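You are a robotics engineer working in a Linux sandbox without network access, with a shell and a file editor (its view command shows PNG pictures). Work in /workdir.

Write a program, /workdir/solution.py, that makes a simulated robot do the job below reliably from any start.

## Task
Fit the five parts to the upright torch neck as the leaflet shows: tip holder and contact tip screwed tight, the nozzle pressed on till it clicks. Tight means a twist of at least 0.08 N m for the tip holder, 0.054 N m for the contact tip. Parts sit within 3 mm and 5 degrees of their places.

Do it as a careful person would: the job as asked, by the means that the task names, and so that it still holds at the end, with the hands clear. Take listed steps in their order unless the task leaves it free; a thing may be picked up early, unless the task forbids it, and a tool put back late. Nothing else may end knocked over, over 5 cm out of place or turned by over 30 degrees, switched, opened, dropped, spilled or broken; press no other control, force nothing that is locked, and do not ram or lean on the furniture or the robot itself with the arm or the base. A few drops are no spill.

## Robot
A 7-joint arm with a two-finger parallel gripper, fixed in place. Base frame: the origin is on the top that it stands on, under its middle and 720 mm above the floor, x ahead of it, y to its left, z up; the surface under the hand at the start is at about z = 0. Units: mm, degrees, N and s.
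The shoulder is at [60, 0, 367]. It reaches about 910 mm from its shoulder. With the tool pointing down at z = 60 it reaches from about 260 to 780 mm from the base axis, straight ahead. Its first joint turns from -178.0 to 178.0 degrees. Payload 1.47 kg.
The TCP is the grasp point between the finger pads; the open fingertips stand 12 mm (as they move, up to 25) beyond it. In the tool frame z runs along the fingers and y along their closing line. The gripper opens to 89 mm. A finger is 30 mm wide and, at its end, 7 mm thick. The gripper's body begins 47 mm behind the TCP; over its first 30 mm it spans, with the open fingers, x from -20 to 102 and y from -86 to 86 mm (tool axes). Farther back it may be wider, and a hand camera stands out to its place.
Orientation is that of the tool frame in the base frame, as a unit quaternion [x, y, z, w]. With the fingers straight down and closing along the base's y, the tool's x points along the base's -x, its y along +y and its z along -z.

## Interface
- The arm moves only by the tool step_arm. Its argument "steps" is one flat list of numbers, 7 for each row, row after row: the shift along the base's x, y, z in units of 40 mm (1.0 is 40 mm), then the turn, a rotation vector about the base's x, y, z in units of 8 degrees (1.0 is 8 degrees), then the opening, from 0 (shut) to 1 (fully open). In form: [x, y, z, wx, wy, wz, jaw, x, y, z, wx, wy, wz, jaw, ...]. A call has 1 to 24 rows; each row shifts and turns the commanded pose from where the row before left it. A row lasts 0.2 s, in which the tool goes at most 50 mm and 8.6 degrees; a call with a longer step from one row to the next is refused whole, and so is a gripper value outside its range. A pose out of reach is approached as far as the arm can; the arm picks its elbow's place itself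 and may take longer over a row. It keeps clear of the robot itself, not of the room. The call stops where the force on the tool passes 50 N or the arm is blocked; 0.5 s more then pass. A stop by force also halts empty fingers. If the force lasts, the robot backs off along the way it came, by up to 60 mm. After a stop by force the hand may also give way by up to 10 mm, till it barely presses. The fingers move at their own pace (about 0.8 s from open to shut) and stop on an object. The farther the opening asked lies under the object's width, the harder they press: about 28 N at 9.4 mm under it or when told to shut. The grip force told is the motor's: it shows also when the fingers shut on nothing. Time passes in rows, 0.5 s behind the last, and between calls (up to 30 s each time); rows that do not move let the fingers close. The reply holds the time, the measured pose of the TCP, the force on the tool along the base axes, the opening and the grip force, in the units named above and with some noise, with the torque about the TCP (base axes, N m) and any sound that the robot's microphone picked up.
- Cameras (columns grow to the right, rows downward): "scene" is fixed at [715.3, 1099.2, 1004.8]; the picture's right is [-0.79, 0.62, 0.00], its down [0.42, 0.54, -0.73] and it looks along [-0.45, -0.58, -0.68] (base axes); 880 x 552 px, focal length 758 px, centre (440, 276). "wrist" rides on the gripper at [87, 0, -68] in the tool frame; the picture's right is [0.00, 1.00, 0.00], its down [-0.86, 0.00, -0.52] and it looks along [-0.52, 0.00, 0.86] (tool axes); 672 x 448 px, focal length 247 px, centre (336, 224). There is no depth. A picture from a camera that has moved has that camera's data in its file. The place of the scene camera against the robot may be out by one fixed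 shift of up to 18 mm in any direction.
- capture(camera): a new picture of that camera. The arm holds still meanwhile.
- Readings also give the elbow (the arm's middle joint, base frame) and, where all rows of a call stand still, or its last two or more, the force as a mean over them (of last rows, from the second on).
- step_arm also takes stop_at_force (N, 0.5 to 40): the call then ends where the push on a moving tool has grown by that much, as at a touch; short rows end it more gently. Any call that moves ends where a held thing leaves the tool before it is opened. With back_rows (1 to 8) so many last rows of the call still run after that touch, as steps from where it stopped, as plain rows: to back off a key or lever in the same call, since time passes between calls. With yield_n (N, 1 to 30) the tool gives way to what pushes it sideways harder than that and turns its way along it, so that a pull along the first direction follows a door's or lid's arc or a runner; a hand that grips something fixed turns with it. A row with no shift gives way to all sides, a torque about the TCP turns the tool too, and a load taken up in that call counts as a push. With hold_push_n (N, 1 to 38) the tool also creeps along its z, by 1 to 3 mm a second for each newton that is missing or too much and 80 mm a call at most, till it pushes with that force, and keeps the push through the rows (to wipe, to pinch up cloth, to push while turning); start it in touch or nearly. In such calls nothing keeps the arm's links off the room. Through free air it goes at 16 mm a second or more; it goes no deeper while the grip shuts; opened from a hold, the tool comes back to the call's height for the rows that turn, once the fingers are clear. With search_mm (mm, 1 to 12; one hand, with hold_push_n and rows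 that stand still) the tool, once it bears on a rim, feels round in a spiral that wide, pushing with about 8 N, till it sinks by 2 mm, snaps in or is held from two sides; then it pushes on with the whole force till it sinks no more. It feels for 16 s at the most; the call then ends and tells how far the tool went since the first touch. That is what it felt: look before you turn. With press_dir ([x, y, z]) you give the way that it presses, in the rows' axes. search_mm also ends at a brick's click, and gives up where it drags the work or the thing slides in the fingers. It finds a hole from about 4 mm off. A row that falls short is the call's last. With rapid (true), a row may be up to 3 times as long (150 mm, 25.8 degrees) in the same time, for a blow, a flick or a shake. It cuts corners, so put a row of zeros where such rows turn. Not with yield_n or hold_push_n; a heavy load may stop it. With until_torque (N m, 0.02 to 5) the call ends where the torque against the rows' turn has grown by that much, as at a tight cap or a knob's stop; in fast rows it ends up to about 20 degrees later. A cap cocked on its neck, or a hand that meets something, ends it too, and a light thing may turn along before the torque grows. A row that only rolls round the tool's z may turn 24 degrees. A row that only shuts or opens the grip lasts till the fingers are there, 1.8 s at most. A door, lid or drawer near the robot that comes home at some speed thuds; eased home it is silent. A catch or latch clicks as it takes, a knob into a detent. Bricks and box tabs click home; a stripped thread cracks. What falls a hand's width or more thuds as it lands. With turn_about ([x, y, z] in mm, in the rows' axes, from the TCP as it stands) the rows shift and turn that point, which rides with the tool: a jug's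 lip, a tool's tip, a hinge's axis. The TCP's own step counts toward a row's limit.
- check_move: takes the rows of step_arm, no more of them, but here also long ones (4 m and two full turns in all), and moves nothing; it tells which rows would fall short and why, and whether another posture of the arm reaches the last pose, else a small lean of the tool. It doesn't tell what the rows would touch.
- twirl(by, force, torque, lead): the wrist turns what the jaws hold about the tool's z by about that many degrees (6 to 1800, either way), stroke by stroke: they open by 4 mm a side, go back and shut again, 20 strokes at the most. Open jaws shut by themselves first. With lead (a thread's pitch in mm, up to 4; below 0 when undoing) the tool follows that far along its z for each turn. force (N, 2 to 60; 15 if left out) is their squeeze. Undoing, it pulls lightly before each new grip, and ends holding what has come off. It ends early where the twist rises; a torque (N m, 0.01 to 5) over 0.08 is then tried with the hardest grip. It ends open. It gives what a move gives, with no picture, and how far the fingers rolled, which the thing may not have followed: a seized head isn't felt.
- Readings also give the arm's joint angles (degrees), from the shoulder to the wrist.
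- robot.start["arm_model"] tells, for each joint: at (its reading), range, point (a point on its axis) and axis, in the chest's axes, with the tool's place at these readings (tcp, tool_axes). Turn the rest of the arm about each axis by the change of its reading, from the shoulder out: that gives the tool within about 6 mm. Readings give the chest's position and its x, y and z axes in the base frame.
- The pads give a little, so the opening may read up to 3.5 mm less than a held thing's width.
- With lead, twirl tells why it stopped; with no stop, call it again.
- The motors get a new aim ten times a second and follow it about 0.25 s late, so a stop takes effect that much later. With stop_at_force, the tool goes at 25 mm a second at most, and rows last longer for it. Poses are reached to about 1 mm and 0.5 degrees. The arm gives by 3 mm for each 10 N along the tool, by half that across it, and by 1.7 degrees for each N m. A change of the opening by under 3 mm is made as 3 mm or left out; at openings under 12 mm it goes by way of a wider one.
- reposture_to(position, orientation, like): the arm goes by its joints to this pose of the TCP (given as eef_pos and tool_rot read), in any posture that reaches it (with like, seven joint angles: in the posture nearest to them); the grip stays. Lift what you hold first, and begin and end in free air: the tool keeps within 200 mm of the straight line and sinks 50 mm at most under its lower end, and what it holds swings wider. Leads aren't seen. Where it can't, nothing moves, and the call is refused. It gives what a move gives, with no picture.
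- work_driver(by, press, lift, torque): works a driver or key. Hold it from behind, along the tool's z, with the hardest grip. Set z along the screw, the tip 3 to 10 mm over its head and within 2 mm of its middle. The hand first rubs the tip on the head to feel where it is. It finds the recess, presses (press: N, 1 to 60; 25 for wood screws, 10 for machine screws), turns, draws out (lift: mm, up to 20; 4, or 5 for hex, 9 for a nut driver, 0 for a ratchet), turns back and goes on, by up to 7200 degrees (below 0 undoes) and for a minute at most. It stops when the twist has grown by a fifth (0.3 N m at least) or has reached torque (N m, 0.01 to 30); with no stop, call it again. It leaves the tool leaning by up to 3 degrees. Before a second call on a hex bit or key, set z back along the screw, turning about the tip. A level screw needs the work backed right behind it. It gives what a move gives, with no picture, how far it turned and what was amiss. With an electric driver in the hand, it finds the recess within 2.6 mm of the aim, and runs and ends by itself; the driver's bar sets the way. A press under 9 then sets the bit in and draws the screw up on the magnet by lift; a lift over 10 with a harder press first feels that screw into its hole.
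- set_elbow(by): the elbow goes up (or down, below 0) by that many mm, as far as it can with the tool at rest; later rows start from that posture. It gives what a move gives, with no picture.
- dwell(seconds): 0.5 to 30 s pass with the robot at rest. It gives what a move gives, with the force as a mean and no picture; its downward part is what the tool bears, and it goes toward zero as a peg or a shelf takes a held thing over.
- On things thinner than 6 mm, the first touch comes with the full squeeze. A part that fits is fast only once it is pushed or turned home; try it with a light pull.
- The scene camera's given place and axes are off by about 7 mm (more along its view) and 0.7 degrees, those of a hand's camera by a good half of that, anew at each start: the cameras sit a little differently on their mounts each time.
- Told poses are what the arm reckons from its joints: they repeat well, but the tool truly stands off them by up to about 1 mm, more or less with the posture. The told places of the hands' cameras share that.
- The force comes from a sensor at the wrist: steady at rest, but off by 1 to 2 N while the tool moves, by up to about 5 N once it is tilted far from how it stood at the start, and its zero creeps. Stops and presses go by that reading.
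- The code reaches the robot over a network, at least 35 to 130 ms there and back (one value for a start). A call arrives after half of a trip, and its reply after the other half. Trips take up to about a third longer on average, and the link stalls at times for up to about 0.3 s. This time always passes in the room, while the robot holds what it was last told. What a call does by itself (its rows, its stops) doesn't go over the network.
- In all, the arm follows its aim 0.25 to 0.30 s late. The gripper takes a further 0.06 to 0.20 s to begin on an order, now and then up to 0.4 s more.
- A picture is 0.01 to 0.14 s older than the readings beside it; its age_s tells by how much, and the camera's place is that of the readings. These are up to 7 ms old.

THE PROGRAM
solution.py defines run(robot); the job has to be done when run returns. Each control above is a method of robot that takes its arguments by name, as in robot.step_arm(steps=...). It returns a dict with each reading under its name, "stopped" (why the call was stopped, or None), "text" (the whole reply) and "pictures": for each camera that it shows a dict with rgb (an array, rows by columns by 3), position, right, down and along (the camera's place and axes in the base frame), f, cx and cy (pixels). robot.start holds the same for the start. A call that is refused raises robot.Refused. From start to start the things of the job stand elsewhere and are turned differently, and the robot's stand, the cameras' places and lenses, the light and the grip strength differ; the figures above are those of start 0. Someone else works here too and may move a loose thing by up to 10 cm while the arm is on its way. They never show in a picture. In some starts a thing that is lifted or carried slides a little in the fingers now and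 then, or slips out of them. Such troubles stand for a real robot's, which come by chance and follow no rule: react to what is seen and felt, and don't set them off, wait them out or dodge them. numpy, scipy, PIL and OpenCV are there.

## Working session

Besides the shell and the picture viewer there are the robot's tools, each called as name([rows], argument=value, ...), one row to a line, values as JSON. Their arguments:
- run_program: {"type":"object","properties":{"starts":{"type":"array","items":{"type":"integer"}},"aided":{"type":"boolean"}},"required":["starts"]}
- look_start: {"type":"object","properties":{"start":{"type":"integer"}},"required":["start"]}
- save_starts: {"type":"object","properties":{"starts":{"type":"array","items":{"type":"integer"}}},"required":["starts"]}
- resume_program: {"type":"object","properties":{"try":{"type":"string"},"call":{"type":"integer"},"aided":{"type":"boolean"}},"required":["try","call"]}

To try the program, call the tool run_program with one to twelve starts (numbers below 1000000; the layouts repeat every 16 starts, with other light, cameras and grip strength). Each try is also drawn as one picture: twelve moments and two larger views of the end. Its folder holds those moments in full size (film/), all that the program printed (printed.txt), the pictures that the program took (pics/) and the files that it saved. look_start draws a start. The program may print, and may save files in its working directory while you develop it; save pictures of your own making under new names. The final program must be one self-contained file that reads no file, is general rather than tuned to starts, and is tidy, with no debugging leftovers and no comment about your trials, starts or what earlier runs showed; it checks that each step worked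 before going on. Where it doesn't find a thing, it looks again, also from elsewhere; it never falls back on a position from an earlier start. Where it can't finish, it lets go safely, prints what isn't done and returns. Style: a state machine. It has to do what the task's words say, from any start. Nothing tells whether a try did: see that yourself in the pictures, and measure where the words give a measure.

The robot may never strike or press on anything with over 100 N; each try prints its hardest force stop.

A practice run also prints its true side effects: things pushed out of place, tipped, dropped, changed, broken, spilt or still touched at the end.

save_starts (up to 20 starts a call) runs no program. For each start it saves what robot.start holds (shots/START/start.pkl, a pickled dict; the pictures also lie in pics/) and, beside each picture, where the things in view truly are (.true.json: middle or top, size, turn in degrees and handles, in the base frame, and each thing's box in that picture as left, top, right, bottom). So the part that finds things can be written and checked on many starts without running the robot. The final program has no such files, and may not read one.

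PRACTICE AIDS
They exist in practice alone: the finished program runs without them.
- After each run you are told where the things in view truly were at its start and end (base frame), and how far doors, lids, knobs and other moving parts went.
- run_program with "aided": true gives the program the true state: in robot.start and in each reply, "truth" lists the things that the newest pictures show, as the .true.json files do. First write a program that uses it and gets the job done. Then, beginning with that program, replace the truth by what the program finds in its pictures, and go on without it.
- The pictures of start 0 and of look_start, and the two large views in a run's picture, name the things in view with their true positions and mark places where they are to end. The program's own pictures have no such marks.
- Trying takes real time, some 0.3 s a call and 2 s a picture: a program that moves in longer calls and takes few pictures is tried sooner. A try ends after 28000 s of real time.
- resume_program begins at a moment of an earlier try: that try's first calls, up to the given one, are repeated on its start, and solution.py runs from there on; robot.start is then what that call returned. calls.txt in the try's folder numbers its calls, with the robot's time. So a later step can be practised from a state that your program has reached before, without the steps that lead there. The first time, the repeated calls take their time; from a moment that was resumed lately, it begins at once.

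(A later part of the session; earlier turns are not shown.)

```bash
cd /workdir; cat dev/src/1_base.py dev/src/2_vision.py
```

```text
"""Builds up a welding torch's head: ring, tip holder, diffuser, contact tip and nozzle.

Lengths are in mm, angles in degrees, forces in N and twists in N m, all in the base frame.
"""
import contextlib
import functools
import itertools
from typing import NamedTuple

import cv2
import numpy as np
from scipy.optimize import least_squares
from scipy.spatial.transform import Rotation

UP = np.array([0.0, 0.0, 1.0])


class Setback(Exception):
    """A step did not go as planned; the job may go on after a fresh look."""


class Snag(Setback):
    """A setback that may come from how the arm went about it, so that another way is to be preferred."""


# ---------------------------------------------------------------- geometry

def level(heading):
    """The level unit vector with this heading."""
    return np.array([np.cos(np.radians(heading)), np.sin(np.radians(heading)), 0.0])


def heading_of(vector):
    return float(np.degrees(np.arctan2(vector[1], vector[0])))


def at_height(point, z):
    return np.array([point[0], point[1], z], float)


def turn(rotvec):
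    return Rotation.from_rotvec(rotvec, degrees=True).as_matrix()


def unit(vectors):
    return vectors / (np.linalg.norm(vectors, axis=-1, keepdims=True) + 1e-9)


def across(axis):
    """Two unit vectors square to the axis; the first one is level."""
    first = unit(np.cross(UP, axis)) if abs(axis[2]) < 0.999 else unit(np.cross([0, 1.0, 0], axis))
    return first, np.cross(axis, first)


@functools.lru_cache(maxsize=4096)
def tool(heading, tilt=0.0, roll=0.0):
    """Fingers down, the camera looking toward `heading`; `tilt` raises the camera."""
    return turn([0, 0, heading]) @ turn([roll, 0, 0]) @ turn([0, 180 + tilt, 0])


def box_points(box, spacing):
    """Points on the faces of the box (x0, x1, y0, y1, z0, z1)."""
    ticks = [np.linspace(a, b, int(np.ceil((b - a) / spacing)) + 1) for a, b in zip(box[::2], box[1::2])]
    points = np.array(list(itertools.product(*ticks)))
    return points[((points == box[::2]) | (points == box[1::2])).any(1)]


def box_distance(points, box):
    gaps = np.maximum(np.array(box[::2]) - points, points - np.array(box[1::2]))
    return np.linalg.norm(np.maximum(gaps, 0), axis=-1) + np.minimum(gaps.max(-1), 0)


def post_distance(points, centre, radius, top):
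    side = np.hypot(points[..., 0] - centre[0], points[..., 1] - centre[1]) - radius
    above = points[..., 2] - top
    return np.hypot(np.maximum(side, 0), np.maximum(above, 0)) + np.minimum(np.maximum(side, above), 0)


# ---------------------------------------------------------------- the parts

class Pose(NamedTuple):
    """A round thing's middle, and its axis from the end that goes down to the end that goes up."""
    centre: np.ndarray
    axis: np.ndarray

    @property
    def lying(self):
        return abs(self.axis[2]) < 0.7

    @property
    def upright(self):
        return self.axis[2] >= 0.7

    def reversed(self):
        return Pose(self.centre, -self.axis)


class Part(NamedTuple):
    name: str
    colour: str
    pieces: tuple           # convex stretches of the outline, as (height, radius) pairs
    bore: float = 0.0       # radius of the hole that one can see through
    two_way: bool = False   # either end may go down
    mirrors: bool = False   # when it stands, its side takes on the bench's colour
    grip: tuple = (0, 0)    # the stretch that the pads can hold
    hold: float = 0.0       # the TCP over the lower end, when held from above
    rim: float = 0.0        # height at which the lower end meets the torch when it is off centre
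    seat: float = 0.0       # height at which the lower end comes to rest
    home: float = 0.0       # height of the lower end when it is fitted
    pitch: float = 0.0      # of its thread
    twist: float = 0.0      # the least at which it counts as tight

    @property
    def length(self):
        return self.pieces[-1][-1][0]

    @property
    def radius(self):
        return max(radius for piece in self.pieces for _, radius in piece)

    @property
    def taper(self):
        """By how much it is narrower where it is narrowest."""
        return 2 * (self.radius - min(radius for piece in self.pieces for _, radius in piece))

    @property
    def entered(self):
        """Height under which the lower end has surely found its way onto the torch."""
        return self.rim - min(0.3 * (self.rim - self.seat), 4)

    @property
    def clear(self):
        """Height of the TCP at which the fingers are clear of the part even if it rests on the rim."""
        return self.rim + self.length + 35

    def standing(self, place, floor=0.0):
        return Pose(at_height(place, floor + self.length / 2), UP)

    def circle(self, pose, height, radius, count=36):
        first, second = across(pose.axis)
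        angles = np.linspace(0, 2 * np.pi, count, endpoint=False)[:, None]
        middle = pose.centre + (height - self.length / 2) * pose.axis
        return middle + radius * (np.cos(angles) * first + np.sin(angles) * second)

    def solids(self, pose, count=36):
        """One cloud of points for each convex piece."""
        return [np.concatenate([self.circle(pose, *ring, count) for ring in piece]) for piece in self.pieces]


RING = Part("insulating ring", "grey", (((0, 14), (12, 14)),), bore=11.3, two_way=True,
            grip=(0, 12), hold=27, rim=111, seat=85, home=85)
HOLDER = Part("tip holder", "brass", (((0, 7.2), (0.8, 7.9), (28, 7.9)),), bore=4,
              grip=(0, 28), hold=33, rim=120, seat=115.5, home=111, pitch=1.5, twist=0.08)
DIFFUSER = Part("gas diffuser", "pink", (((0, 11), (20, 11)),), bore=8.5, two_way=True,
                grip=(0, 20), hold=28, rim=139, seat=111, home=111)
TIP = Part("contact tip", "copper", (((0, 3.1), (0.6, 3.6), (7, 3.6)), ((6.2, 5.9), (24.5, 5.9), (33, 3.8))),
           grip=(6.2, 24.5), hold=35, rim=139, seat=136.5, home=132.8, pitch=1.25, twist=0.054)
NOZZLE = Part("gas nozzle", "grey", (((0, 13), (1, 14), (44, 14), (72, 11)),), bore=9, mirrors=True,
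              grip=(0, 44), hold=42, rim=131, seat=105, home=97)
PARTS = (RING, HOLDER, DIFFUSER, TIP, NOZZLE)

NECK = Part("torch neck", "brass", (((0, 10.8), (25, 10.8), (26, 9.9)), ((25, 4.5), (34, 4.5), (35, 3.6))),
            home=85)
PLATE_TOP = 8.0
PLATE = (-60, 60, -45, 45, -10, PLATE_TOP)
BOLT_PLACE, BOLT_RADIUS, BOLT_TOP = (48, 33), 5.5, 12      # one in each corner of the plate
PEDESTAL = (-26, 26, -27, 27, 0, 43)
PEDESTAL_SCREWS = (-19, 19, -31, 31, 0, 21)
PLATFORM = (-140, 137, -118, 222, 66, 101)
LEAFLET_HALF_WIDTH, LEAFLET_FOOT, LEAFLET_RIDGE, LEAFLET_HEIGHT = 210, 96, -47, 265
LEAFLET_SLANT = np.hypot(LEAFLET_HEIGHT, LEAFLET_FOOT - LEAFLET_RIDGE)


# ---------------------------------------------------------------- the robot's shape

LINKS = np.array([[60, 0, 367], [60, 0, 367], [60, 0, 660], [112.5, 0, 660],
                  [35, 0, 1002.5], [35, 0, 1002.5], [-41, 0, 1099.5], [-41, 0, 1249.3]])
SHOULDER = LINKS[0]
LOWEST = np.array([-170, -110, -170, 5, -168, -85, -166.0])
HIGHEST = np.array([170, 112, 170, 160, 168, 170, 166.0])
WRIST_FLIP = 163.0
UPRIGHT_REACH, FULL_REACH = 720.0, 880.0        # on the bench, with the fingers straight down and laid low
FULL_OPENING = 89.0
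PAD_HALF_WIDTH = 15.0
CAMERA_PLACE = np.array([87.0, 0.0, -68.0])
CAMERA_BODY = (68, 102, -18, 18, -90, -47)
PALM_DEPTH = 46.5
PALM = (-21, 21, -55, 55, -90, -PALM_DEPTH)
HAND_BACK = (-38, 38, -50, 50, -150, -90)
HAND_COLLAR = (-56, -56, -24, 24, -96, -80)


def reach_of(places):
    """How far out from the shoulder these places are, seen from above."""
    return np.linalg.norm((places - SHOULDER)[..., :2], axis=-1)


def forward(joints):
    """Places and frames of the seven joints and of the tool, for rows of joint angles."""
    angles = np.radians(joints)
    frame, place = np.tile(np.eye(3), (len(angles), 1, 1)), np.tile(SHOULDER, (len(angles), 1))
    places, frames = np.empty((len(angles), 8, 3)), np.empty((len(angles), 8, 3, 3))
    for j in range(7):
        cos, sin = np.cos(angles[:, j, None]), np.sin(angles[:, j, None])
        a, b = (2, 0) if j % 2 else (0, 1)
        frame[:, :, a], frame[:, :, b] = (cos * frame[:, :, a] + sin * frame[:, :, b],
                                          cos * frame[:, :, b] - sin * frame[:, :, a])
        places[:, j], frames[:, j] = place, frame
        place = place + frame @ (LINKS[j + 1] - LINKS[j])
    places[:, 7], frames[:, 7] = place, frame * [-1, -1, 1]
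    return places, frames


def inverse(positions, rotations, seeds):
    """Joint angles near the seeds for these tool poses, and which of them reach theirs within the joints' ranges."""
    joints = np.array(seeds, float)
    weight = np.tile([1, 1, 0.3, 1, 1, 1, 1.0], (len(joints), 1))
    for _ in range(45):
        places, frames = forward(joints)
        slip = Rotation.from_matrix(rotations @ frames[:, 7].transpose(0, 2, 1)).as_rotvec()
        error = np.c_[(positions - places[:, 7]) / 300, slip]
        size = np.linalg.norm(error, axis=1)
        if size.max() < 1e-4:
            break
        axes = np.stack([frames[:, j, :, 1 if j % 2 else 2] for j in range(7)], 1)
        rates = np.concatenate([np.cross(axes, places[:, 7:] - places[:, :7]) / 300, axes], 2) * weight[..., None]
        damped = rates.transpose(0, 2, 1) @ rates + np.eye(6) * (1e-4 + 0.02 * size ** 2)[:, None, None]
        step = np.degrees(rates @ np.linalg.solve(damped, error[..., None]))[..., 0] * weight
        joints += step * np.minimum(1, 25 / (abs(step).max(1, keepdims=True) + 1e-9))
        joints[:, 4] = np.clip(joints[:, 4], -WRIST_FLIP, WRIST_FLIP)
        weight[:, 4] = np.where(abs(joints[:, 4]) == WRIST_FLIP, 0.02, 1)
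    return joints, (size < 2e-3) & ((joints > LOWEST) & (joints < HIGHEST)).all(1)


def seed_postures(positions, rotations):
    """Five ways to hold the wrist for each pose, as starting points for `inverse`."""
    seeds = np.array([[heading_of(position - SHOULDER), 25, 0, 120, roll, bend, 0]
                      for position in positions
                      for roll, bend in ((0, 30), (85, 65), (-85, 65), (150, 30), (-150, 30))], float)
    missing = forward(seeds)[1][:, 7].transpose(0, 2, 1) @ np.repeat(rotations, 5, 0)
    seeds[:, 6] = np.degrees(np.arctan2(missing[:, 1, 0] - missing[:, 0, 1], missing[:, 0, 0] + missing[:, 1, 1]))
    return seeds


def in_between(route, spacing):
    """Postures along a route of postures, no more than `spacing` degrees apart."""
    legs = [np.linspace(a, b, 2 + int(abs(b - a).max() / spacing))[1:] for a, b in zip(route, route[1:])]
    return np.concatenate([[route[0]], *legs])


def awkwardness(joints):
    """How far these postures are from an upright elbow and from easy joint angles."""
    strain = np.maximum(abs(joints[:, [3, 6]]) - [150, 140], 0) @ [0.6, 0.3]
    return 0.3 * abs(joints[:, 2]) + 0.04 * abs(joints[:, 4]) + 0.1 * np.maximum(-joints[:, 5], 0) + strain


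def arm_balls(joints):
    """Middles and radii of balls that cover the forearm and the wrist."""
    places, frames = forward(joints)
    forearm = [places[:, 4] - back * frames[:, 4, :, 2] for back in (0, 70, 140, 210, 280)]
    wrist = [places[:, 6] - back * frames[:, 6, :, 2] for back in (0, 50, 97)]
    return np.stack(forearm + wrist + [places[:, 3]], 1), np.array([85, 85, 75, 60, 60, 46, 48, 56, 85])


def fingertip(opening):
    """How far the fingertips stand beyond the TCP."""
    return np.sqrt(55 ** 2 - (opening / 2 - 9) ** 2) - 29.9


def finger_boxes(opening):
    half, end = opening / 2, fingertip(opening)
    boxes = [(-15, 15, half, half + 7.5, end - 20, end),
             (-15, 15, half, half + 13, end - 38, end - 20),
             (-17, 17, half + 1, half + 25, end - 52, end - 38),
             (-17, 17, min(half + 2, 16), half + 40, -90, end - 52)]
    return boxes + [(x0, x1, -y1, -y0, z0, z1) for x0, x1, y0, y1, z0, z1 in boxes]


@functools.lru_cache(maxsize=None)
def hand_points(opening):
    """Points on the hand in tool axes, and the extra room for each; those with none may come down on the bench."""
    fingers = [box_points(box, 7.5 if box[5] > -5 else 14) for box in finger_boxes(opening)]
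    body = [box_points(box, 24) for box in (PALM, HAND_BACK, CAMERA_BODY, HAND_COLLAR)]
    points = np.concatenate(fingers + body)
    return points, np.where((points[:, 2] < -PALM_DEPTH) & (points[:, 0] > HAND_COLLAR[0]), 5.0, 0.0)


# ---------------------------------------------------------------- pictures

def blur(image, sigma):
    return cv2.GaussianBlur(image, (0, 0), sigma)


def ramp(values, zero, one):
    return np.clip((values - zero) / (one - zero), 0, 1)


def sample(image, pixels):
    """The image at these (column, row) places; 0 outside it."""
    flat = np.clip(pixels, -1e4, 1e4).astype(np.float32).reshape(-1, 2)
    grid = np.resize(flat, (len(flat) // 512 + 1, 512, 2))
    values = cv2.remap(image, grid, None, cv2.INTER_LINEAR).reshape((-1,) + image.shape[2:])
    return values[:len(flat)].reshape(pixels.shape[:-1] + image.shape[2:])


def fill_hull(image, pixels, value=1):
    hull = cv2.convexHull(np.round(np.clip(pixels, -2e4, 2e4) * 16).astype(np.int32))
    cv2.fillConvexPoly(image, hull, value, shift=4)


def grow(mask, reach):
    kernel = cv2.getStructuringElement(cv2.MORPH_ELLIPSE, (2 * reach + 1,) * 2)
    return cv2.dilate(mask.astype(np.uint8), kernel) > 0


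class View:
    """A picture with its camera. Colours are judged against the bench's green."""

    def __init__(self, picture):
        self.rgb = picture["rgb"].astype(np.float32)
        self.focal = picture["f"]
        self.middle = np.array([picture["cx"], picture["cy"]]) - 0.5
        self.told_place = np.array(picture["position"], float)
        self.told_axes = Rotation.from_matrix(np.c_[picture["right"], picture["down"], picture["along"]]).as_matrix()
        self.place, self.axes = self.told_place, self.told_axes
        self.seen = np.ones(self.rgb.shape[:2], np.float32)

        log = np.log(blur(self.rgb, 0.7) + 4)
        red, blue = log[..., 0] - log[..., 1], log[..., 2] - log[..., 1]
        green = (red < -0.12) & (blue < -0.08) & (self.rgb[..., 1] > 40)
        if green.mean() < 0.02:
            green[:], self.seen[:] = True, 0
        red, blue = red - np.median(red[green]), blue - np.median(blue[green])
        light = log[..., 1] - np.median(log[..., 1][green])
        copper = ramp(red + 0.45 * blue, 0.26, 0.34)
        grey = ramp(red, 0.42, 0.36) * ramp(blue, -0.09, -0.03) * ramp(blue - red, 0.05, 0.0)
        self.colours = {
            "bench": ramp(abs(blur(red, 1)), 0.11, 0.07) * ramp(abs(blur(blue, 1)), 0.10, 0.06),
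            "plate": ramp(blue - red, -0.02, 0.03) * ramp(blue, 0.07, 0.12) * ramp(light, 0.4, 0.2),
            "white": grey * ramp(red, 0.09, 0.15) * ramp(light, -0.4, -0.1),
            "grey": np.maximum(grey * ramp(red, 0.05, 0.11), ramp(light, -1.1, -1.4)),
            "pink": ramp(red, 0.31, 0.39) * ramp(blue, 0.0, 0.06),
            "brass": ramp(blue, -0.14, -0.26) * ramp(red, 0.05, 0.15) * (1 - copper),
< truncated lines 344-419 >
... and 0 < min(i, j) and max(i, j) < 2 * reach:
                    shift = [i - reach + vertex(*fit[j, i - 1:i + 2]), j - reach + vertex(*fit[j - 1:j + 2, i]), 0]
                    yield grid[y, x], grid[y, x] + shift

    def gaps(trial, pairs):
        for view in views:
            view.correct(trial, offset)
        misses = [(a.lift(in_a) - b.lift(in_b))[:, :2].ravel() for a, in_a, b, in_b in pairs]
        return np.concatenate(misses + [trial / [30, 30, 30, 3, 3, 3]])

    for reach in (40, 5, 3):
        gaps(mount, [])
        grains, pairs = [grain(view) for view in views], []
        for i, j in itertools.combinations(range(len(views)), 2):
            twins = np.array(list(match(grains[i], grains[j], reach)))
            if len(twins):
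                pairs.append((views[i], views[i].project(twins[:, 0]), views[j], views[j].project(twins[:, 1])))
        for loss, scale in (("soft_l1", 1.0), ("cauchy", 0.5)):
            mount = least_squares(gaps, mount, loss=loss, f_scale=scale, args=(pairs,)).x
    misses = abs(gaps(mount, pairs))
    if sum(len(pixels) >= 3 for _, pixels, _, _ in pairs) < 1.5 * len(views) or np.median(misses) > 1.3:
        raise Setback("the wrist camera's pictures do not line up")
    return mount


# ---------------------------------------------------------------- finding round things

def templates(view, part, pose):
    """Masks, centred on the part's middle, of where its colour is to be seen and of a band around it."""
    anchor = view.project(pose.centre)
    solids = [view.project(points) - anchor for points in part.solids(pose, 20)]
    band = 2 + max(3, round(3.5 * view.scale(pose.centre)))
    half = np.ceil(abs(np.concatenate(solids)).max(0)).astype(int) + band + 1
    inside, lower, upper = np.zeros((3, 2 * half[1] + 1, 2 * half[0] + 1), np.uint8)
    for pixels in solids:
        fill_hull(inside, pixels * (1 - 0.4 / np.linalg.norm(pixels, axis=1, keepdims=True)) + half)
    around = grow(inside, band) & ~grow(inside, 2)
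    if part.mirrors and not pose.lying:
        top = part.length * pose.upright
        fill_hull(upper, view.project(part.circle(pose, top, part.bore + 1.5, 20)) - anchor + half)
        return upper > 0, around
    if part.bore:
        for mask, height in ((lower, 0), (upper, part.length)):
            fill_hull(mask, view.project(part.circle(pose, height, part.bore, 20)) - anchor + half)
    return inside > lower * upper, around


def likeness(view, part, pose, places):
    """How much the picture looks like the part, moved to each of the places, and how much of it would be seen."""
    if not 0.1 < view.scale(pose.centre) < 6 or abs(view.project(pose.centre) / view.middle - 1).max() > 1:
        return np.zeros((2, len(places)))
    solid, around = templates(view, part, pose)
    half, pixels = np.array(solid.shape[::-1]) // 2, view.project(places)
    corner = np.floor(pixels.min(0))
    shift = np.c_[np.eye(2), half - corner]
    size = (np.ceil(pixels.max(0)) - corner + 2 * half + 2).astype(int).tolist()
    seen = cv2.warpAffine(view.seen, shift, size)
    colour = cv2.warpAffine(view.colours[part.colour], shift, size) * seen
    within, beside, visible = (sample(cv2.matchTemplate(image, mask / np.float32(max(mask.sum(), 1)), cv2.TM_CCORR),
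                                      pixels - corner)
                               for image, mask in ((colour, solid), (colour, around), (seen, solid | around)))
    within, beside = np.clip([within, beside] / np.maximum(visible, 0.01), 0, 1)
    return np.array([np.sqrt(within) * (1 - beside), ramp(visible, 0.4, 0.9)])


def match(views, part, poses, reach):
    """Slides the part up to `reach` from each pose; gives the score and pose that suit all views best."""
    ticks = np.linspace(-reach, reach, 2 * min(round(reach / 0.7), 20) + 1)
    shifts = np.stack(np.meshgrid(ticks, ticks, [0.0]), -1).reshape(-1, 3)
    best = (0.0, poses[0])
    for pose in poses:
        fits, weights = np.stack([likeness(view, part, pose, pose.centre + shifts) for view in views], 1)
        scores = ((fits * weights).sum(0) / np.maximum(weights.sum(0), min(len(views), 2) * 0.8)) ** 2
        if scores.max() > best[0]:
            best = (float(scores.max()), Pose(pose.centre + shifts[scores.argmax()], pose.axis))
    return best


def match_raised(views, part, pose):
    """Likewise for a part that rests on another thing, and so is nearer to the last camera than it seemed."""
    sight = unit(views[-1].place - pose.centre)
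    axes = [unit(pose.axis + lean * sight) for lean in ((-0.6, -0.3, 0, 0.3, 0.6) if pose.lying else (0,))]
    poses = [Pose(pose.centre + up / sight[2] * sight, axis) for up in range(6, 22, 3) for axis in axes]
    return match(views, part, poses, 4)


def contour(view, part, pose):
    """Points of the part that lie on its outline in the picture, with the outward directions there."""
    solids = part.solids(pose)
    shapes = [view.project(points).astype(np.float32) for points in solids]
    hulls = [cv2.convexHull(shape, returnPoints=False)[:, 0] for shape in shapes]
    points, normals = [], []
    for k, hull in enumerate(hulls):
        loop = np.r_[hull, hull[0]]
        steps = np.diff(shapes[k][loop], axis=0)
        path = np.r_[0, np.cumsum(np.linalg.norm(steps, axis=1))]
        stops = np.arange(0.5, path[-1], max(1.5, path[-1] / 120))
        found = np.stack([np.interp(stops, path, column) for column in solids[k][loop].T], 1)
        outward = unit(steps[np.searchsorted(path, stops) - 1][:, ::-1] * [1, -1])
        keep = np.ones(len(found), bool)
        for other in set(range(len(hulls))) - {k}:
            keep &= [cv2.pointPolygonTest(shapes[other][hulls[other]], tuple(pixel), True) < -1
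                     for pixel in view.project(found).tolist()]
        points.append(found[keep])
        normals.append(outward[keep])
    return np.concatenate(points), np.concatenate(normals)


def edge_offsets(view, pixels, normals):
    """How far outward of each pixel the colour changes, whatever the shading; NaN where it doesn't."""
    steps = np.arange(-4, 4.01, 0.25)
    lines = pixels[:, None] + steps[:, None] * normals[:, None]
    sideways = (normals[:, ::-1] * [1, -1])[:, None]
    colours = sum(sample(view.rgb, lines + k * sideways) for k in (-1, 0, 1)) / 3
    colours = np.concatenate([colours, np.full(lines.shape[:2] + (1,), 8.0)], 2)
    inner, outer = unit(colours[:, :5].mean(1)), colours[:, -5:].mean(1)
    change = outer - inner * (outer * inner).sum(1, keepdims=True)
    contrast = (change ** 2).sum(1)
    mix = np.clip((colours * change[:, None]).sum(2) / (contrast[:, None] + 1e-6), -0.3, 1.3)[:, 4:-4]
    k = np.minimum(np.cumsum(mix - 0.5, 1).argmin(1), mix.shape[1] - 2)
    before, after = mix[np.arange(len(k)), k], mix[np.arange(len(k)), k + 1]
    offsets = steps[4 + k] + 0.25 * np.clip((0.5 - before) / np.maximum(after - before, 1e-6), 0, 1)
    return np.where((contrast > 6) & (abs(offsets) < 2.8), offsets, np.nan)


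def refine(views, part, pose, freedoms):
    """Fits the part's outline to the pictures' edges; gives the pose and the misfit (0 to 1).

    Each freedom is a shift and a turn (six numbers), about as large as the pose may be out that way.
    """
    freedoms = np.array(freedoms, float)
    moved = np.zeros(len(freedoms))
    for tolerance in (1.0, 0.7, 0.5, 0.35, 0.3, 0.3):
        rates, misses = [], []
        for view in views:
            points, normals = contour(view, part, pose)
            pixels, scale = view.project(points), view.scale(pose.centre)
            seen = sample(view.seen, pixels + 3 * normals) > 0.99
            motion = freedoms[:, None, :3] + np.cross(np.radians(freedoms[:, None, 3:]), points - pose.centre)
            rate = ((view.project(points + 0.01 * motion) - pixels) * normals).sum(2).T * 100
            rates.append(rate[seen] / scale)
            misses.append(edge_offsets(view, pixels, normals)[seen] / scale)
        rates, misses = np.concatenate(rates), np.nan_to_num(np.concatenate(misses), nan=1e3)
        weights = 1 / (1 + (misses / tolerance) ** 2) ** 2
        step = np.linalg.solve(rates.T * weights @ rates + np.eye(len(moved)), rates.T @ (weights * misses) - moved)
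        moved += step
        pose = Pose(pose.centre + step @ freedoms[:, :3], turn(step @ freedoms[:, 3:]) @ pose.axis)
    return pose, (float(np.minimum(abs(misses), 1).mean()) if len(misses) > 7 else 1.0)


def band_contrast(view, pose):
    """Above 0 where the lying tip holder's dark band is at the pose's lower end."""
    def yellow(heights):
        shades = []
        for height in heights:
            points = HOLDER.circle(pose, height, HOLDER.radius)
            outward = unit(points - points.mean(0))
            facing = (unit(view.place - points) * outward).sum(1)
            colour = np.log(sample(view.rgb, view.project(points[facing > 0.6 * facing.max()])) + 4)
            shades.append(np.mean(colour[:, 0] - colour[:, 2]) if len(colour) else 0.0)
        return min(shades)

    heights = np.arange(2, 4.1, 0.5)
    return yellow(HOLDER.length - heights) - yellow(heights)


def mouth_radius(view, pose):
    """Radius of the dark hole in the top of the standing tip holder; the lower end has the wider one."""
    radii, upright = np.arange(2, 7.6, 0.5), Pose(pose.centre, UP)
    rings = np.array([HOLDER.circle(upright, HOLDER.length, radius) for radius in radii])
    light = np.maximum.accumulate(sample(view.rgb, view.project(rings))[..., :2].mean((1, 2)))
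    return np.interp((light[0] + light[-1]) / 2, light, radii)


def measure_slide(view, part, pose, slides):
    """The pose of a held, upright part that may have slid by about one of these heights; None if none fits."""
    freedoms = [[0, 0, 3, 0, 0, 0], [*(0.3 * view.axes[:, 0]), 0, 0, 0]]
    fits = [refine([view], part, Pose(pose.centre + slide * UP, pose.axis), freedoms) for slide in slides]
    fitted, misfit = min(fits, key=lambda fit: fit[1])
    return Pose(at_height(pose.centre, fitted.centre[2]), pose.axis) if misfit < 0.6 else None


def spot_neck(view):
    """The likeliest place of the neck in a picture (brass over a dark plate on green), with a score."""
    brass = grow(view.colours["brass"] * view.seen > 0.5, 1)
    _, _, stats, middles = cv2.connectedComponentsWithStats(brass.view(np.uint8))
    ways = np.array([level(heading) for heading in range(0, 360, 10)])
    best = (0.0, None)
    for pixel in middles[1:][stats[1:, 4] > 25]:
        place = at_height(view.lift(pixel, 104), 0)
        if 200 < reach_of(place) < FULL_REACH and (place - view.place) @ view.axes[:, 2] > 0:
            plate = view.share("plate", np.r_[place + 30 * ways, place + 42 * ways] + PLATE_TOP * UP)
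            score = plate * view.share("bench", np.r_[place + 85 * ways, place + 100 * ways])
            best = max(best, (score, place), key=lambda entry: entry[0])
    return best


def climb(score, start, steps):
    """Pattern search for the best of a few parameters, with steps that halve."""
    best, steps = np.array(start, float), np.array(steps, float)
    moves = np.array(list(itertools.product((0, -1, 1), repeat=len(best))))
    for _ in range(4):
        for _ in range(6):
            choice = int(np.argmax(score(best + moves * steps)))
            best = best + moves[choice] * steps
            if choice == 0:
                break
        steps /= 2
    return best


def placed(points, placings):
    """The points as they lie for each row of (x, y, heading)."""
    placings = np.atleast_2d(placings)
    turns = turn(np.outer(placings[:, 2], UP))
    return points @ turns.transpose(0, 2, 1) + (placings * [1, 1, 0])[:, None]


def fit_plate(views, neck):
    """(x, y, heading) of the stand's plate."""
    def outline(margin):
        x, y = PLATE[1] + margin, PLATE[3] + margin
        points = box_points((-x, x, -y, y, PLATE_TOP, PLATE_TOP), 4)
        return points[(abs(points[:, 0]) == x) | (abs(points[:, 1]) == y)]

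    inside, outside = np.r_[outline(-4), outline(-1)], np.r_[outline(4), outline(1)]

    def score(placings):
        return sum(view.shows("bench", placed(outside, placings))[0].mean(1)
                   - view.shows("bench", placed(inside, placings))[0].mean(1) for view in views)

    trials = np.array([[neck[0], neck[1], heading] for heading in range(0, 180, 3)])
    return climb(score, trials[score(trials).argmax()], (2, 2, 2))


def leaflet_face(sideways, upward):
    """Points so far up the leaflet's face from its foot; those below 0 lie on the bench before it."""
    share = np.maximum(upward, 0) / LEAFLET_SLANT
    return np.c_[LEAFLET_FOOT + share * (LEAFLET_RIDGE - LEAFLET_FOOT) - np.minimum(upward, 0), sideways,
                 share * LEAFLET_HEIGHT]


def fit_leaflet(views, neck):
    """(x, y, heading that it faces) of the leaflet, or None where it isn't seen."""
    sideways, upward = np.mgrid[-246:247:12, -18:300:12].reshape(2, -1)
    rim = (abs(sideways) > LEAFLET_HALF_WIDTH - 40) | (upward < 40)
    face, on_sheet = leaflet_face(sideways, upward)[rim], ((abs(sideways) < LEAFLET_HALF_WIDTH) & (upward > 0))[rim]

    def score(placings):
        points = placed(face, placings)
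        return sum((view.shows("white", points)[0] - view.shows("bench", points)[0]) @ np.where(on_sheet, 1, -1)
                   for view in views) / len(face)

    def settle(trial):
        placing = climb(score, trial, (20, 20, 6))
        slides = placing + np.outer(range(-160, 161, 10), level(placing[2] + 90))
        return climb(score, slides[score(slides).argmax()], (10, 10, 3))

    trials = np.array([[*(neck + far * level(way))[:2], way + 180 + skew] for way in range(0, 360, 8)
                       for far in range(170, 520, 35) for skew in range(-45, 46, 15)])
    scores = np.concatenate([score(batch) for batch in np.array_split(trials, 10)])
    fits = np.array([settle(trial) for trial in trials[np.argsort(-scores)[:4]]])
    scores = score(fits)
    return sharpen_leaflet(views, fits[scores.argmax()]) if scores.max() > 0.35 else None


def sharpen_leaflet(views, placing):
    """Fits the leaflet's foot and sides to the edges of the white in the pictures."""
    def outline(margin):
        foot, side = np.arange(-180, 181, 12), np.arange(20, 220, 12)
        wide = np.full(len(side), LEAFLET_HALF_WIDTH + margin)
        return leaflet_face(np.r_[foot, wide, -wide], np.r_[np.full(len(foot), -margin), side, side])

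    inside, outside = (np.concatenate([outline(sign * margin) for margin in (1, 2.5, 5, 10)]) for sign in (-1, 1))

    def contrast(view, placings):
        within, seen_within = view.shows("white", placed(inside, placings))
        beside, seen_beside = view.shows("white", placed(outside, placings))
        return (within * seen_beside - beside * seen_within).mean(1)

    return climb(lambda placings: sum(contrast(view, placings) for view in views), placing, (4, 4, 1.2))
```

```bash
cd /workdir; sed -n 50,140p dev/src/2_vision.py; cat dev/src/3_room.py
```

```text
        self.colours = {
            "bench": ramp(abs(blur(red, 1)), 0.11, 0.07) * ramp(abs(blur(blue, 1)), 0.10, 0.06),
            "plate": ramp(blue - red, -0.02, 0.03) * ramp(blue, 0.07, 0.12) * ramp(light, 0.4, 0.2),
            "white": grey * ramp(red, 0.09, 0.15) * ramp(light, -0.4, -0.1),
            "grey": np.maximum(grey * ramp(red, 0.05, 0.11), ramp(light, -1.1, -1.4)),
            "pink": ramp(red, 0.31, 0.39) * ramp(blue, 0.0, 0.06),
            "brass": ramp(blue, -0.14, -0.26) * ramp(red, 0.05, 0.15) * (1 - copper),
            "copper": ramp(red, 0.25, 0.4) * ramp(blue, 0.05, -0.01) * copper,
        }

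    def correct(self, mount, offset):
        """Applies the camera's error on its mount (shift and turn) and its offset in the base frame."""
        self.place = self.told_place - offset + self.told_axes @ mount[:3]
        self.axes = self.told_axes @ turn(mount[3:])

    def project(self, points):
        local = (points - self.place) @ self.axes
        return self.middle + self.focal * local[..., :2] / np.maximum(local[..., 2:], 0.01)

    def lift(self, pixels, z=0.0):
        flat = (np.asarray(pixels, float) - self.middle) / self.focal
        rays = np.concatenate([flat, np.ones(flat.shape[:-1] + (1,))], -1) @ self.axes.T
        return self.place + rays * (z - self.place[2]) / rays[..., 2:]

    def scale(self, point):
        """Pixels per mm at this point."""
        return self.focal / max((point - self.place) @ self.axes[:, 2], 1)

    def covered(self, solids):
        """The pixels that show these convex clouds of points."""
        mask = np.zeros(self.seen.shape, np.uint8)
        for points in solids:
            ahead = points[(points - self.place) @ self.axes[:, 2] > 5]
            if len(ahead):
                fill_hull(mask, self.project(ahead))
        return grow(mask, 2)

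    def hide(self, solids):
        """Marks the pixels that show these solids as telling nothing."""
        self.seen[self.covered(solids)] = 0

    def hide_expanses(self, leaflet):
        """Likewise for the floor, the wall and other grey things, beside the leaflet, far larger than a part."""
        grey = ((self.colours["grey"] > 0.5) & ~self.covered([leaflet])).view(np.uint8)
        self.seen[grow(cv2.morphologyEx(grey, cv2.MORPH_OPEN, np.ones((41, 41), np.uint8)), 2)] = 0

    def shows(self, colour, points):
        """How much each point is seen in this colour, and how much it is seen at all."""
        pixels = self.project(points)
        seen = sample(self.seen, pixels)
        return sample(self.colours[colour], pixels) * seen, seen

    def share(self, colour, points):
        hits, seen = self.shows(colour, points)
        return hits.sum() / max(seen.sum(), 0.3 * seen.size)


def calibrate(views, centre, offset):
    """The wrist camera's error on its mount: with it, the bench's grain lines up in all views."""
    ticks = np.arange(-280.0, 280.0)
    grid = np.stack(np.meshgrid(ticks + centre[0], ticks + centre[1], [0.0]), -1)[:, :, 0]
    mount, half = np.zeros(6), 24

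    def grain(view):
        pixels = view.project(grid)
        bench = ~grow(view.colours["bench"] * view.seen < 0.3, 2)
        valid = (~grow(sample(bench.astype(np.float32), pixels) < 0.99, 3)).astype(np.float32)
        shade = sample(np.log(view.rgb.mean(2) + 4), pixels) * valid
        fine, coarse = (blur(shade, sigma) / (blur(valid, sigma) + 1e-6) for sigma in (1.2, 5))
        return np.clip((fine - coarse) * valid, -0.05, 0.05), valid

    def vertex(before, top, after):
        return 0.5 * (before - after) / (before + after - 2 * top - 1e-9)

    def match(first, second, reach):
        overlap = cv2.blur(first[1] * second[1], (2 * half + 1,) * 2)
        wide = half + reach
        for y, x in itertools.product(range(wide, len(ticks) - wide, 32), repeat=2):
            if overlap[y, x] > 0.85:
                fit = cv2.matchTemplate(second[0][y - wide:y + wide + 1, x - wide:x + wide + 1],
                                        first[0][y - half:y + half + 1, x - half:x + half + 1], cv2.TM_CCOEFF_NORMED)
                _, top, _, (i, j) = cv2.minMaxLoc(fit)
                if top > 0.35 and 0 < min(i, j) and max(i, j) < 2 * reach:
                    shift = [i - reach + vertex(*fit[j, i - 1:i + 2]), j - reach + vertex(*fit[j - 1:j + 2, i]), 0]
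                    yield grid[y, x], grid[y, x] + shift

    def gaps(trial, pairs):
        for view in views:
            view.correct(trial, offset)
        misses = [(a.lift(in_a) - b.lift(in_b))[:, :2].ravel() for a, in_a, b, in_b in pairs]
        return np.concatenate(misses + [trial / [30, 30, 30, 3, 3, 3]])
# ---------------------------------------------------------------- what is where

class Room:
    """The fixed things as simple solids, and the loose ones as layers that no picture has seen through."""
    CELL, REACH = 2.0, 520.0
    LAYERS = ((1.5, 10.0), (10.0, 16.0), (16.0, 22.0), (22.0, 30.0))   # height tested, and the layer's top

    def __init__(self):
        self.neck = self.plate = self.leaflet = self.wall = self.cells = self.filled = self.fields = None
        self.torch_top = NECK.home + NECK.length

    def furnish(self, plate, leaflet):
        """The wall is square to the plate, and behind both the leaflet and the robot's platform."""
        self.plate, self.leaflet = plate, leaflet
        normal = min((level(plate[2] + angle) for angle in (0, 90, 180, 270)), key=lambda way: way @ level(leaflet[2]))
        self.wall = normal, (np.r_[box_points(PLATFORM, 400), self.leaflet_solid()] @ normal).max()

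    def local(self, points, placing):
        return (points - [placing[0], placing[1], 0]) @ turn([0, 0, placing[2]])

    def off_plate(self, points):
        """How far outside the plate's edge these points are, seen from above."""
        return box_distance(self.local(points * [1, 1, 0], self.plate), PLATE[:4] + (-99, 99))

    def leaflet_solid(self, hem=-2.0):
        """A cloud of points for the leaflet, but for a hem this wide at the foot of its face."""
        wide = np.linspace(-1, 1, 12) * (LEAFLET_HALF_WIDTH + 6)
        ridge, front = leaflet_face(wide, np.full(12, LEAFLET_SLANT)), leaflet_face(wide, np.full(12, hem))
        wedge = np.linspace(np.r_[front, ridge * [0, 1, 0] - [LEAFLET_FOOT + 2, 0, 0]], np.r_[ridge, ridge], 8)
        return placed(wedge.reshape(-1, 3), self.leaflet)[0]

    def screens(self, part):
        """Clouds of points for the fixed things that can hide this part or be mistaken for it."""
        pole = Part("", "", (((0, 14.5), (self.torch_top, 14.5)),))
        return [box_points(PLATFORM, 40), self.leaflet_solid() if part.colour == "grey" else self.leaflet_solid(25),
                placed(box_points(PEDESTAL, 60), self.plate)[0], *pole.solids(pole.standing(self.neck))]

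    def forget_loose_things(self):
        ticks = np.arange(-self.REACH, self.REACH, self.CELL)
        self.cells = np.stack(np.meshgrid(ticks + self.neck[0], ticks + self.neck[1], [0.0]), -1)[:, :, 0]
        self.filled = np.ones((len(self.LAYERS),) + self.cells.shape[:2], bool)
        self.fields = None

    def carve(self, view):
        """Clears the cells through which the picture shows the bench or the plate."""
        on_plate = np.zeros(view.seen.shape, np.uint8)
        fill_hull(on_plate, view.project(placed(box_points(PLATE[:4] + (0, PLATE_TOP), 200), self.plate)[0]))
        bare = np.maximum(view.colours["bench"], grow(on_plate, 2) * view.colours["plate"]) * view.seen
        for layer, (height, _) in zip(self.filled, self.LAYERS):
            layer[layer] = sample(bare, view.project(self.cells[layer] + height * UP)) < 0.7
        self.fields = None

    def mark(self, place, radius, filled):
        self.filled[:, np.linalg.norm((self.cells - place)[..., :2], axis=2) < radius] = filled
        self.fields = None

    def leave_out(self, part, pose):
        """Takes the part that is being handled off the obstacles, and with it a loose thing that it rests on."""
        reach, margin = part.length / 2 - part.radius / 2, 30 if self.perch_height(part, pose) else 5
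        for step in np.linspace(-reach, reach, 9) if pose.lying else [0]:
            self.mark(pose.centre + step * pose.axis, 1.15 * part.radius + margin, False)

    def loose_distance(self, points):
        if self.fields is None:
            specks = np.ones((2, 2), np.uint8)
            layers = [cv2.morphologyEx(layer.view(np.uint8), cv2.MORPH_OPEN, specks) for layer in self.filled]
            self.fields = [(cv2.distanceTransform(1 - layer, cv2.DIST_L2, 5) - 0.5) * self.CELL for layer in layers]
        where = (points - self.cells[0, 0])[..., :2] / self.CELL
        return np.min([np.hypot(np.maximum(sample(field, where), 0), np.maximum(points[..., 2] - top, 0))
                       for field, (_, top) in zip(self.fields, self.LAYERS)], 0)

    def fixed_distance(self, points):
        gaps = [box_distance(points, PLATFORM), post_distance(points, (0, 0), 125, 70),
                post_distance(points, SHOULDER, 80, 440), post_distance(points, (-85, 165), 50, 2000)]
        if self.leaflet is None:
            return np.min(gaps + [points[..., 2] - LEAFLET_HEIGHT], 0)
        x, y, z = np.moveaxis(self.local(points, self.leaflet), -1, 0)
        face = (LEAFLET_HEIGHT * (x - LEAFLET_FOOT) + (LEAFLET_FOOT - LEAFLET_RIDGE) * z) / LEAFLET_SLANT
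        leaflet = np.max([face, -x - LEAFLET_FOOT, abs(y) - LEAFLET_HALF_WIDTH, z - LEAFLET_HEIGHT], 0)
        leaflet -= np.clip(z / 8, 1.5, 10)      # a safety margin, least at the foot, where parts come to lie
        local = self.local(points, self.plate)
        bolts = post_distance(np.where([True, True, False], abs(local), local), BOLT_PLACE, BOLT_RADIUS, BOLT_TOP)
        stand = [box_distance(local, box) for box in (PLATE, PEDESTAL, PEDESTAL_SCREWS)]
        stand += [bolts, post_distance(points, self.neck, 15, self.torch_top)]
        return np.min(gaps + stand + [leaflet, self.wall[1] - points @ self.wall[0]], 0)

    def distance(self, points):
        """From each point to the nearest thing other than the bench's top."""
        gaps = self.fixed_distance(points)
        return gaps if self.filled is None else np.minimum(gaps, self.loose_distance(points))

    def bench_area(self):
        """The cells inside the outline of all the bare bench that has been seen."""
        bare = ~grow(self.filled[0], 4)
        count, labels, stats, _ = cv2.connectedComponentsWithStats(bare.view(np.uint8))
        area = np.zeros(bare.shape, np.uint8)
        if count > 1:
            fill_hull(area, np.argwhere(labels == 1 + stats[1:, 4].argmax())[:, ::-1])
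        return area > 0

    def resting_poses(self, part, place, headings, reach):
        """How the part can rest within `reach` of the place: standing or lying, on the bench or the plate."""
        off = self.off_plate(place)
        poses = []
        for floor in [0.0] * int(off > -reach) + [PLATE_TOP] * int(off < reach):
            poses += [part.standing(place, floor)]
            poses += [Pose(at_height(place, floor + part.radius), level(heading)) for heading in headings]
        return poses

    def leaning_poses(self, part, pose):
        """The lying pose, and next to the plate also those with one end up on its edge."""
        if not self.touches_plate(part, pose, margin=5):
            return [pose]
        slopes = np.array([-1.5, -1, 1, 1.5]) * min(PLATE_TOP / part.length, 0.3)
        return [pose] + [Pose(at_height(pose.centre, part.radius + abs(slope) * part.length / 2.5),
                              unit(at_height(pose.axis, slope))) for slope in slopes]

    def touches_plate(self, part, pose, margin=2):
        spine = pose.centre + np.linspace(-0.5, 0.5, 9)[:, None] * part.length * pose.axis
        return self.off_plate(spine).min() < margin

    def perch_height(self, part, pose):
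        """Height of the loose thing that the part rests on or leans against; 0 where there is none."""
        depth = part.radius - abs(pose.axis[2]) * part.length / 4 if pose.lying else part.length / 2
        return 0.0 if pose.centre[2] - depth < 2.5 or self.touches_plate(part, pose) else pose.centre[2] - depth

    def on_bench(self, part, pose):
        return not (self.touches_plate(part, pose) or self.perch_height(part, pose))

    def ways_out(self, part, pose, length):
        """Strokes along which the part can slide; first those that end in the open and don't set it rolling."""
        body = np.concatenate([part.circle(pose, height, part.radius, 12) for height in np.linspace(0, part.length, 9)])
        ways = np.array([level(heading_of(pose.axis) + angle) for angle in range(0, 360, 15)])
        gaps = self.distance(body + np.linspace(0, length * ways, 16)[:, :, None]).min(2)
        ends = at_height(pose.centre, 3) + length * ways
        merit = (np.minimum(self.distance(ends), 30) + np.minimum(self.distance(ends + 100 * UP), 90) / 2
                 - np.maximum(np.linalg.norm(ends - self.neck, axis=1) - 220, 0) + 8 * abs(ways @ pose.axis))
        return [length * ways[k] for k in np.argsort(-merit) if gaps[:, k].min() > min(gaps[0, k], 1.5) - 0.7]

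    def ways_in(self, place):
        """Headings along which the hand may come up to this place from the open, the best first."""
        headings = np.arange(0, 360, 15)
        outside = at_height(place, 85) - 130 * np.array([level(heading) for heading in headings])
        gaps = self.fixed_distance(outside)
        merit = np.minimum(gaps, 130) - 2 * np.maximum(reach_of(outside) - 550, 0)
        return [int(headings[k]) for k in np.argsort(-merit) if gaps[k] > 40]

    def candidates(self, part, views):
        """Poses at which the views agree on something with the part's colour and shape, the best first."""
        cells, pitch = self.cells[::2, ::2], 2 * self.CELL
        in_reach = (grow(self.bench_area(), 4)[::2, ::2] & (reach_of(cells) < FULL_REACH)
                    & (self.fixed_distance(cells + 60 * UP) > 0))
        votes = np.zeros(in_reach.shape, np.float32)
        for height in [min(part.radius, part.length / 2)] + [part.length] * part.mirrors:
            hits, seen = np.sum([view.shows(part.colour, cells[in_reach] + height * UP) for view in views], 0)
            votes[in_reach] = np.maximum(votes[in_reach], (hits / np.maximum(seen, 1.5)) ** 2)
        votes, found = blur(votes, 0.7 * part.radius / pitch), []
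        for _ in range(16):
            _, top, _, (column, row) = cv2.minMaxLoc(votes)
            if top < 0.04:
                break
            cv2.circle(votes, (column, row), int(24 / pitch), 0, -1)
            reach, place = 12 + part.length / 4, cells[row, column]
            nearest = sorted(views, key=lambda view: -view.scale(place) * view.shows(part.colour, place[None])[1][0])
            score, pose = match(nearest[:4], part, self.resting_poses(part, place, range(0, 180, 15), 0.1), reach)
            near = [np.linalg.norm(pose.centre - other.centre) <= 25 for _, other in found]
            if all(score > rival for rival, _ in itertools.compress(found, near)):
                found = [entry for entry, is_near in zip(found, near) if not is_near] + [(score, pose)]
        return sorted(found, key=lambda entry: -entry[0])

    def identify(self, views, part, place, reach):
        """The part's pose near this place in close views: (score, pose, how sure its way round is)."""
        resting = self.resting_poses(part, place, range(0, 360, 15), 12)
        score, pose = match(views, part, resting, reach)
        if len(views) > 1 and score < 0.8:
            raised = match_raised(views, part, match(views[-1:], part, resting, reach)[1])
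            if raised[0] > max(score + 0.12, 0.75):
                score, pose = raised
        ways = [pose, pose.reversed()]
        if pose.lying:
            for k, way in enumerate(ways):
                swivels = [Pose(way.centre, turn(angle * UP) @ way.axis) for angle in range(-8, 9, 4)]
                found, ways[k] = match(views, part, sum((self.leaning_poses(part, each) for each in swivels), []), 5)
                score = max(score, found)
        (pose, misfit), (other, other_misfit) = (self.fit(views, part, way) for way in ways)
        if part.two_way:
            return score, pose if pose.lying else Pose(pose.centre, UP), 1.0
        if part is HOLDER and pose.lying:
            lead = np.mean([band_contrast(view, pose) for view in views]) / 0.15
        elif part is HOLDER:
            lead = (4.55 - np.mean([mouth_radius(view, pose) for view in views])) / 0.25
        else:
            lead = (other_misfit - misfit) / 0.05
        return score, pose if lead > 0 else other, abs(lead)

    def fit(self, views, part, pose):
        """Sharpens a pose; a single view cannot tell how high the part rests on another thing or how it leans."""
        freedoms = [[5, 0, 0, 0, 0, 0], [0, 5, 0, 0, 0, 0], [0, 0, 0, 0, 0, 10 * pose.lying]]
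        if len(views) > 1 and not self.on_bench(part, pose):
            freedoms += [[0, 0, 2, 0, 0, 0], [0, 0, 0, *(8 * pose.lying * across(pose.axis)[0])]]
        return refine(views, part, pose, freedoms)
```

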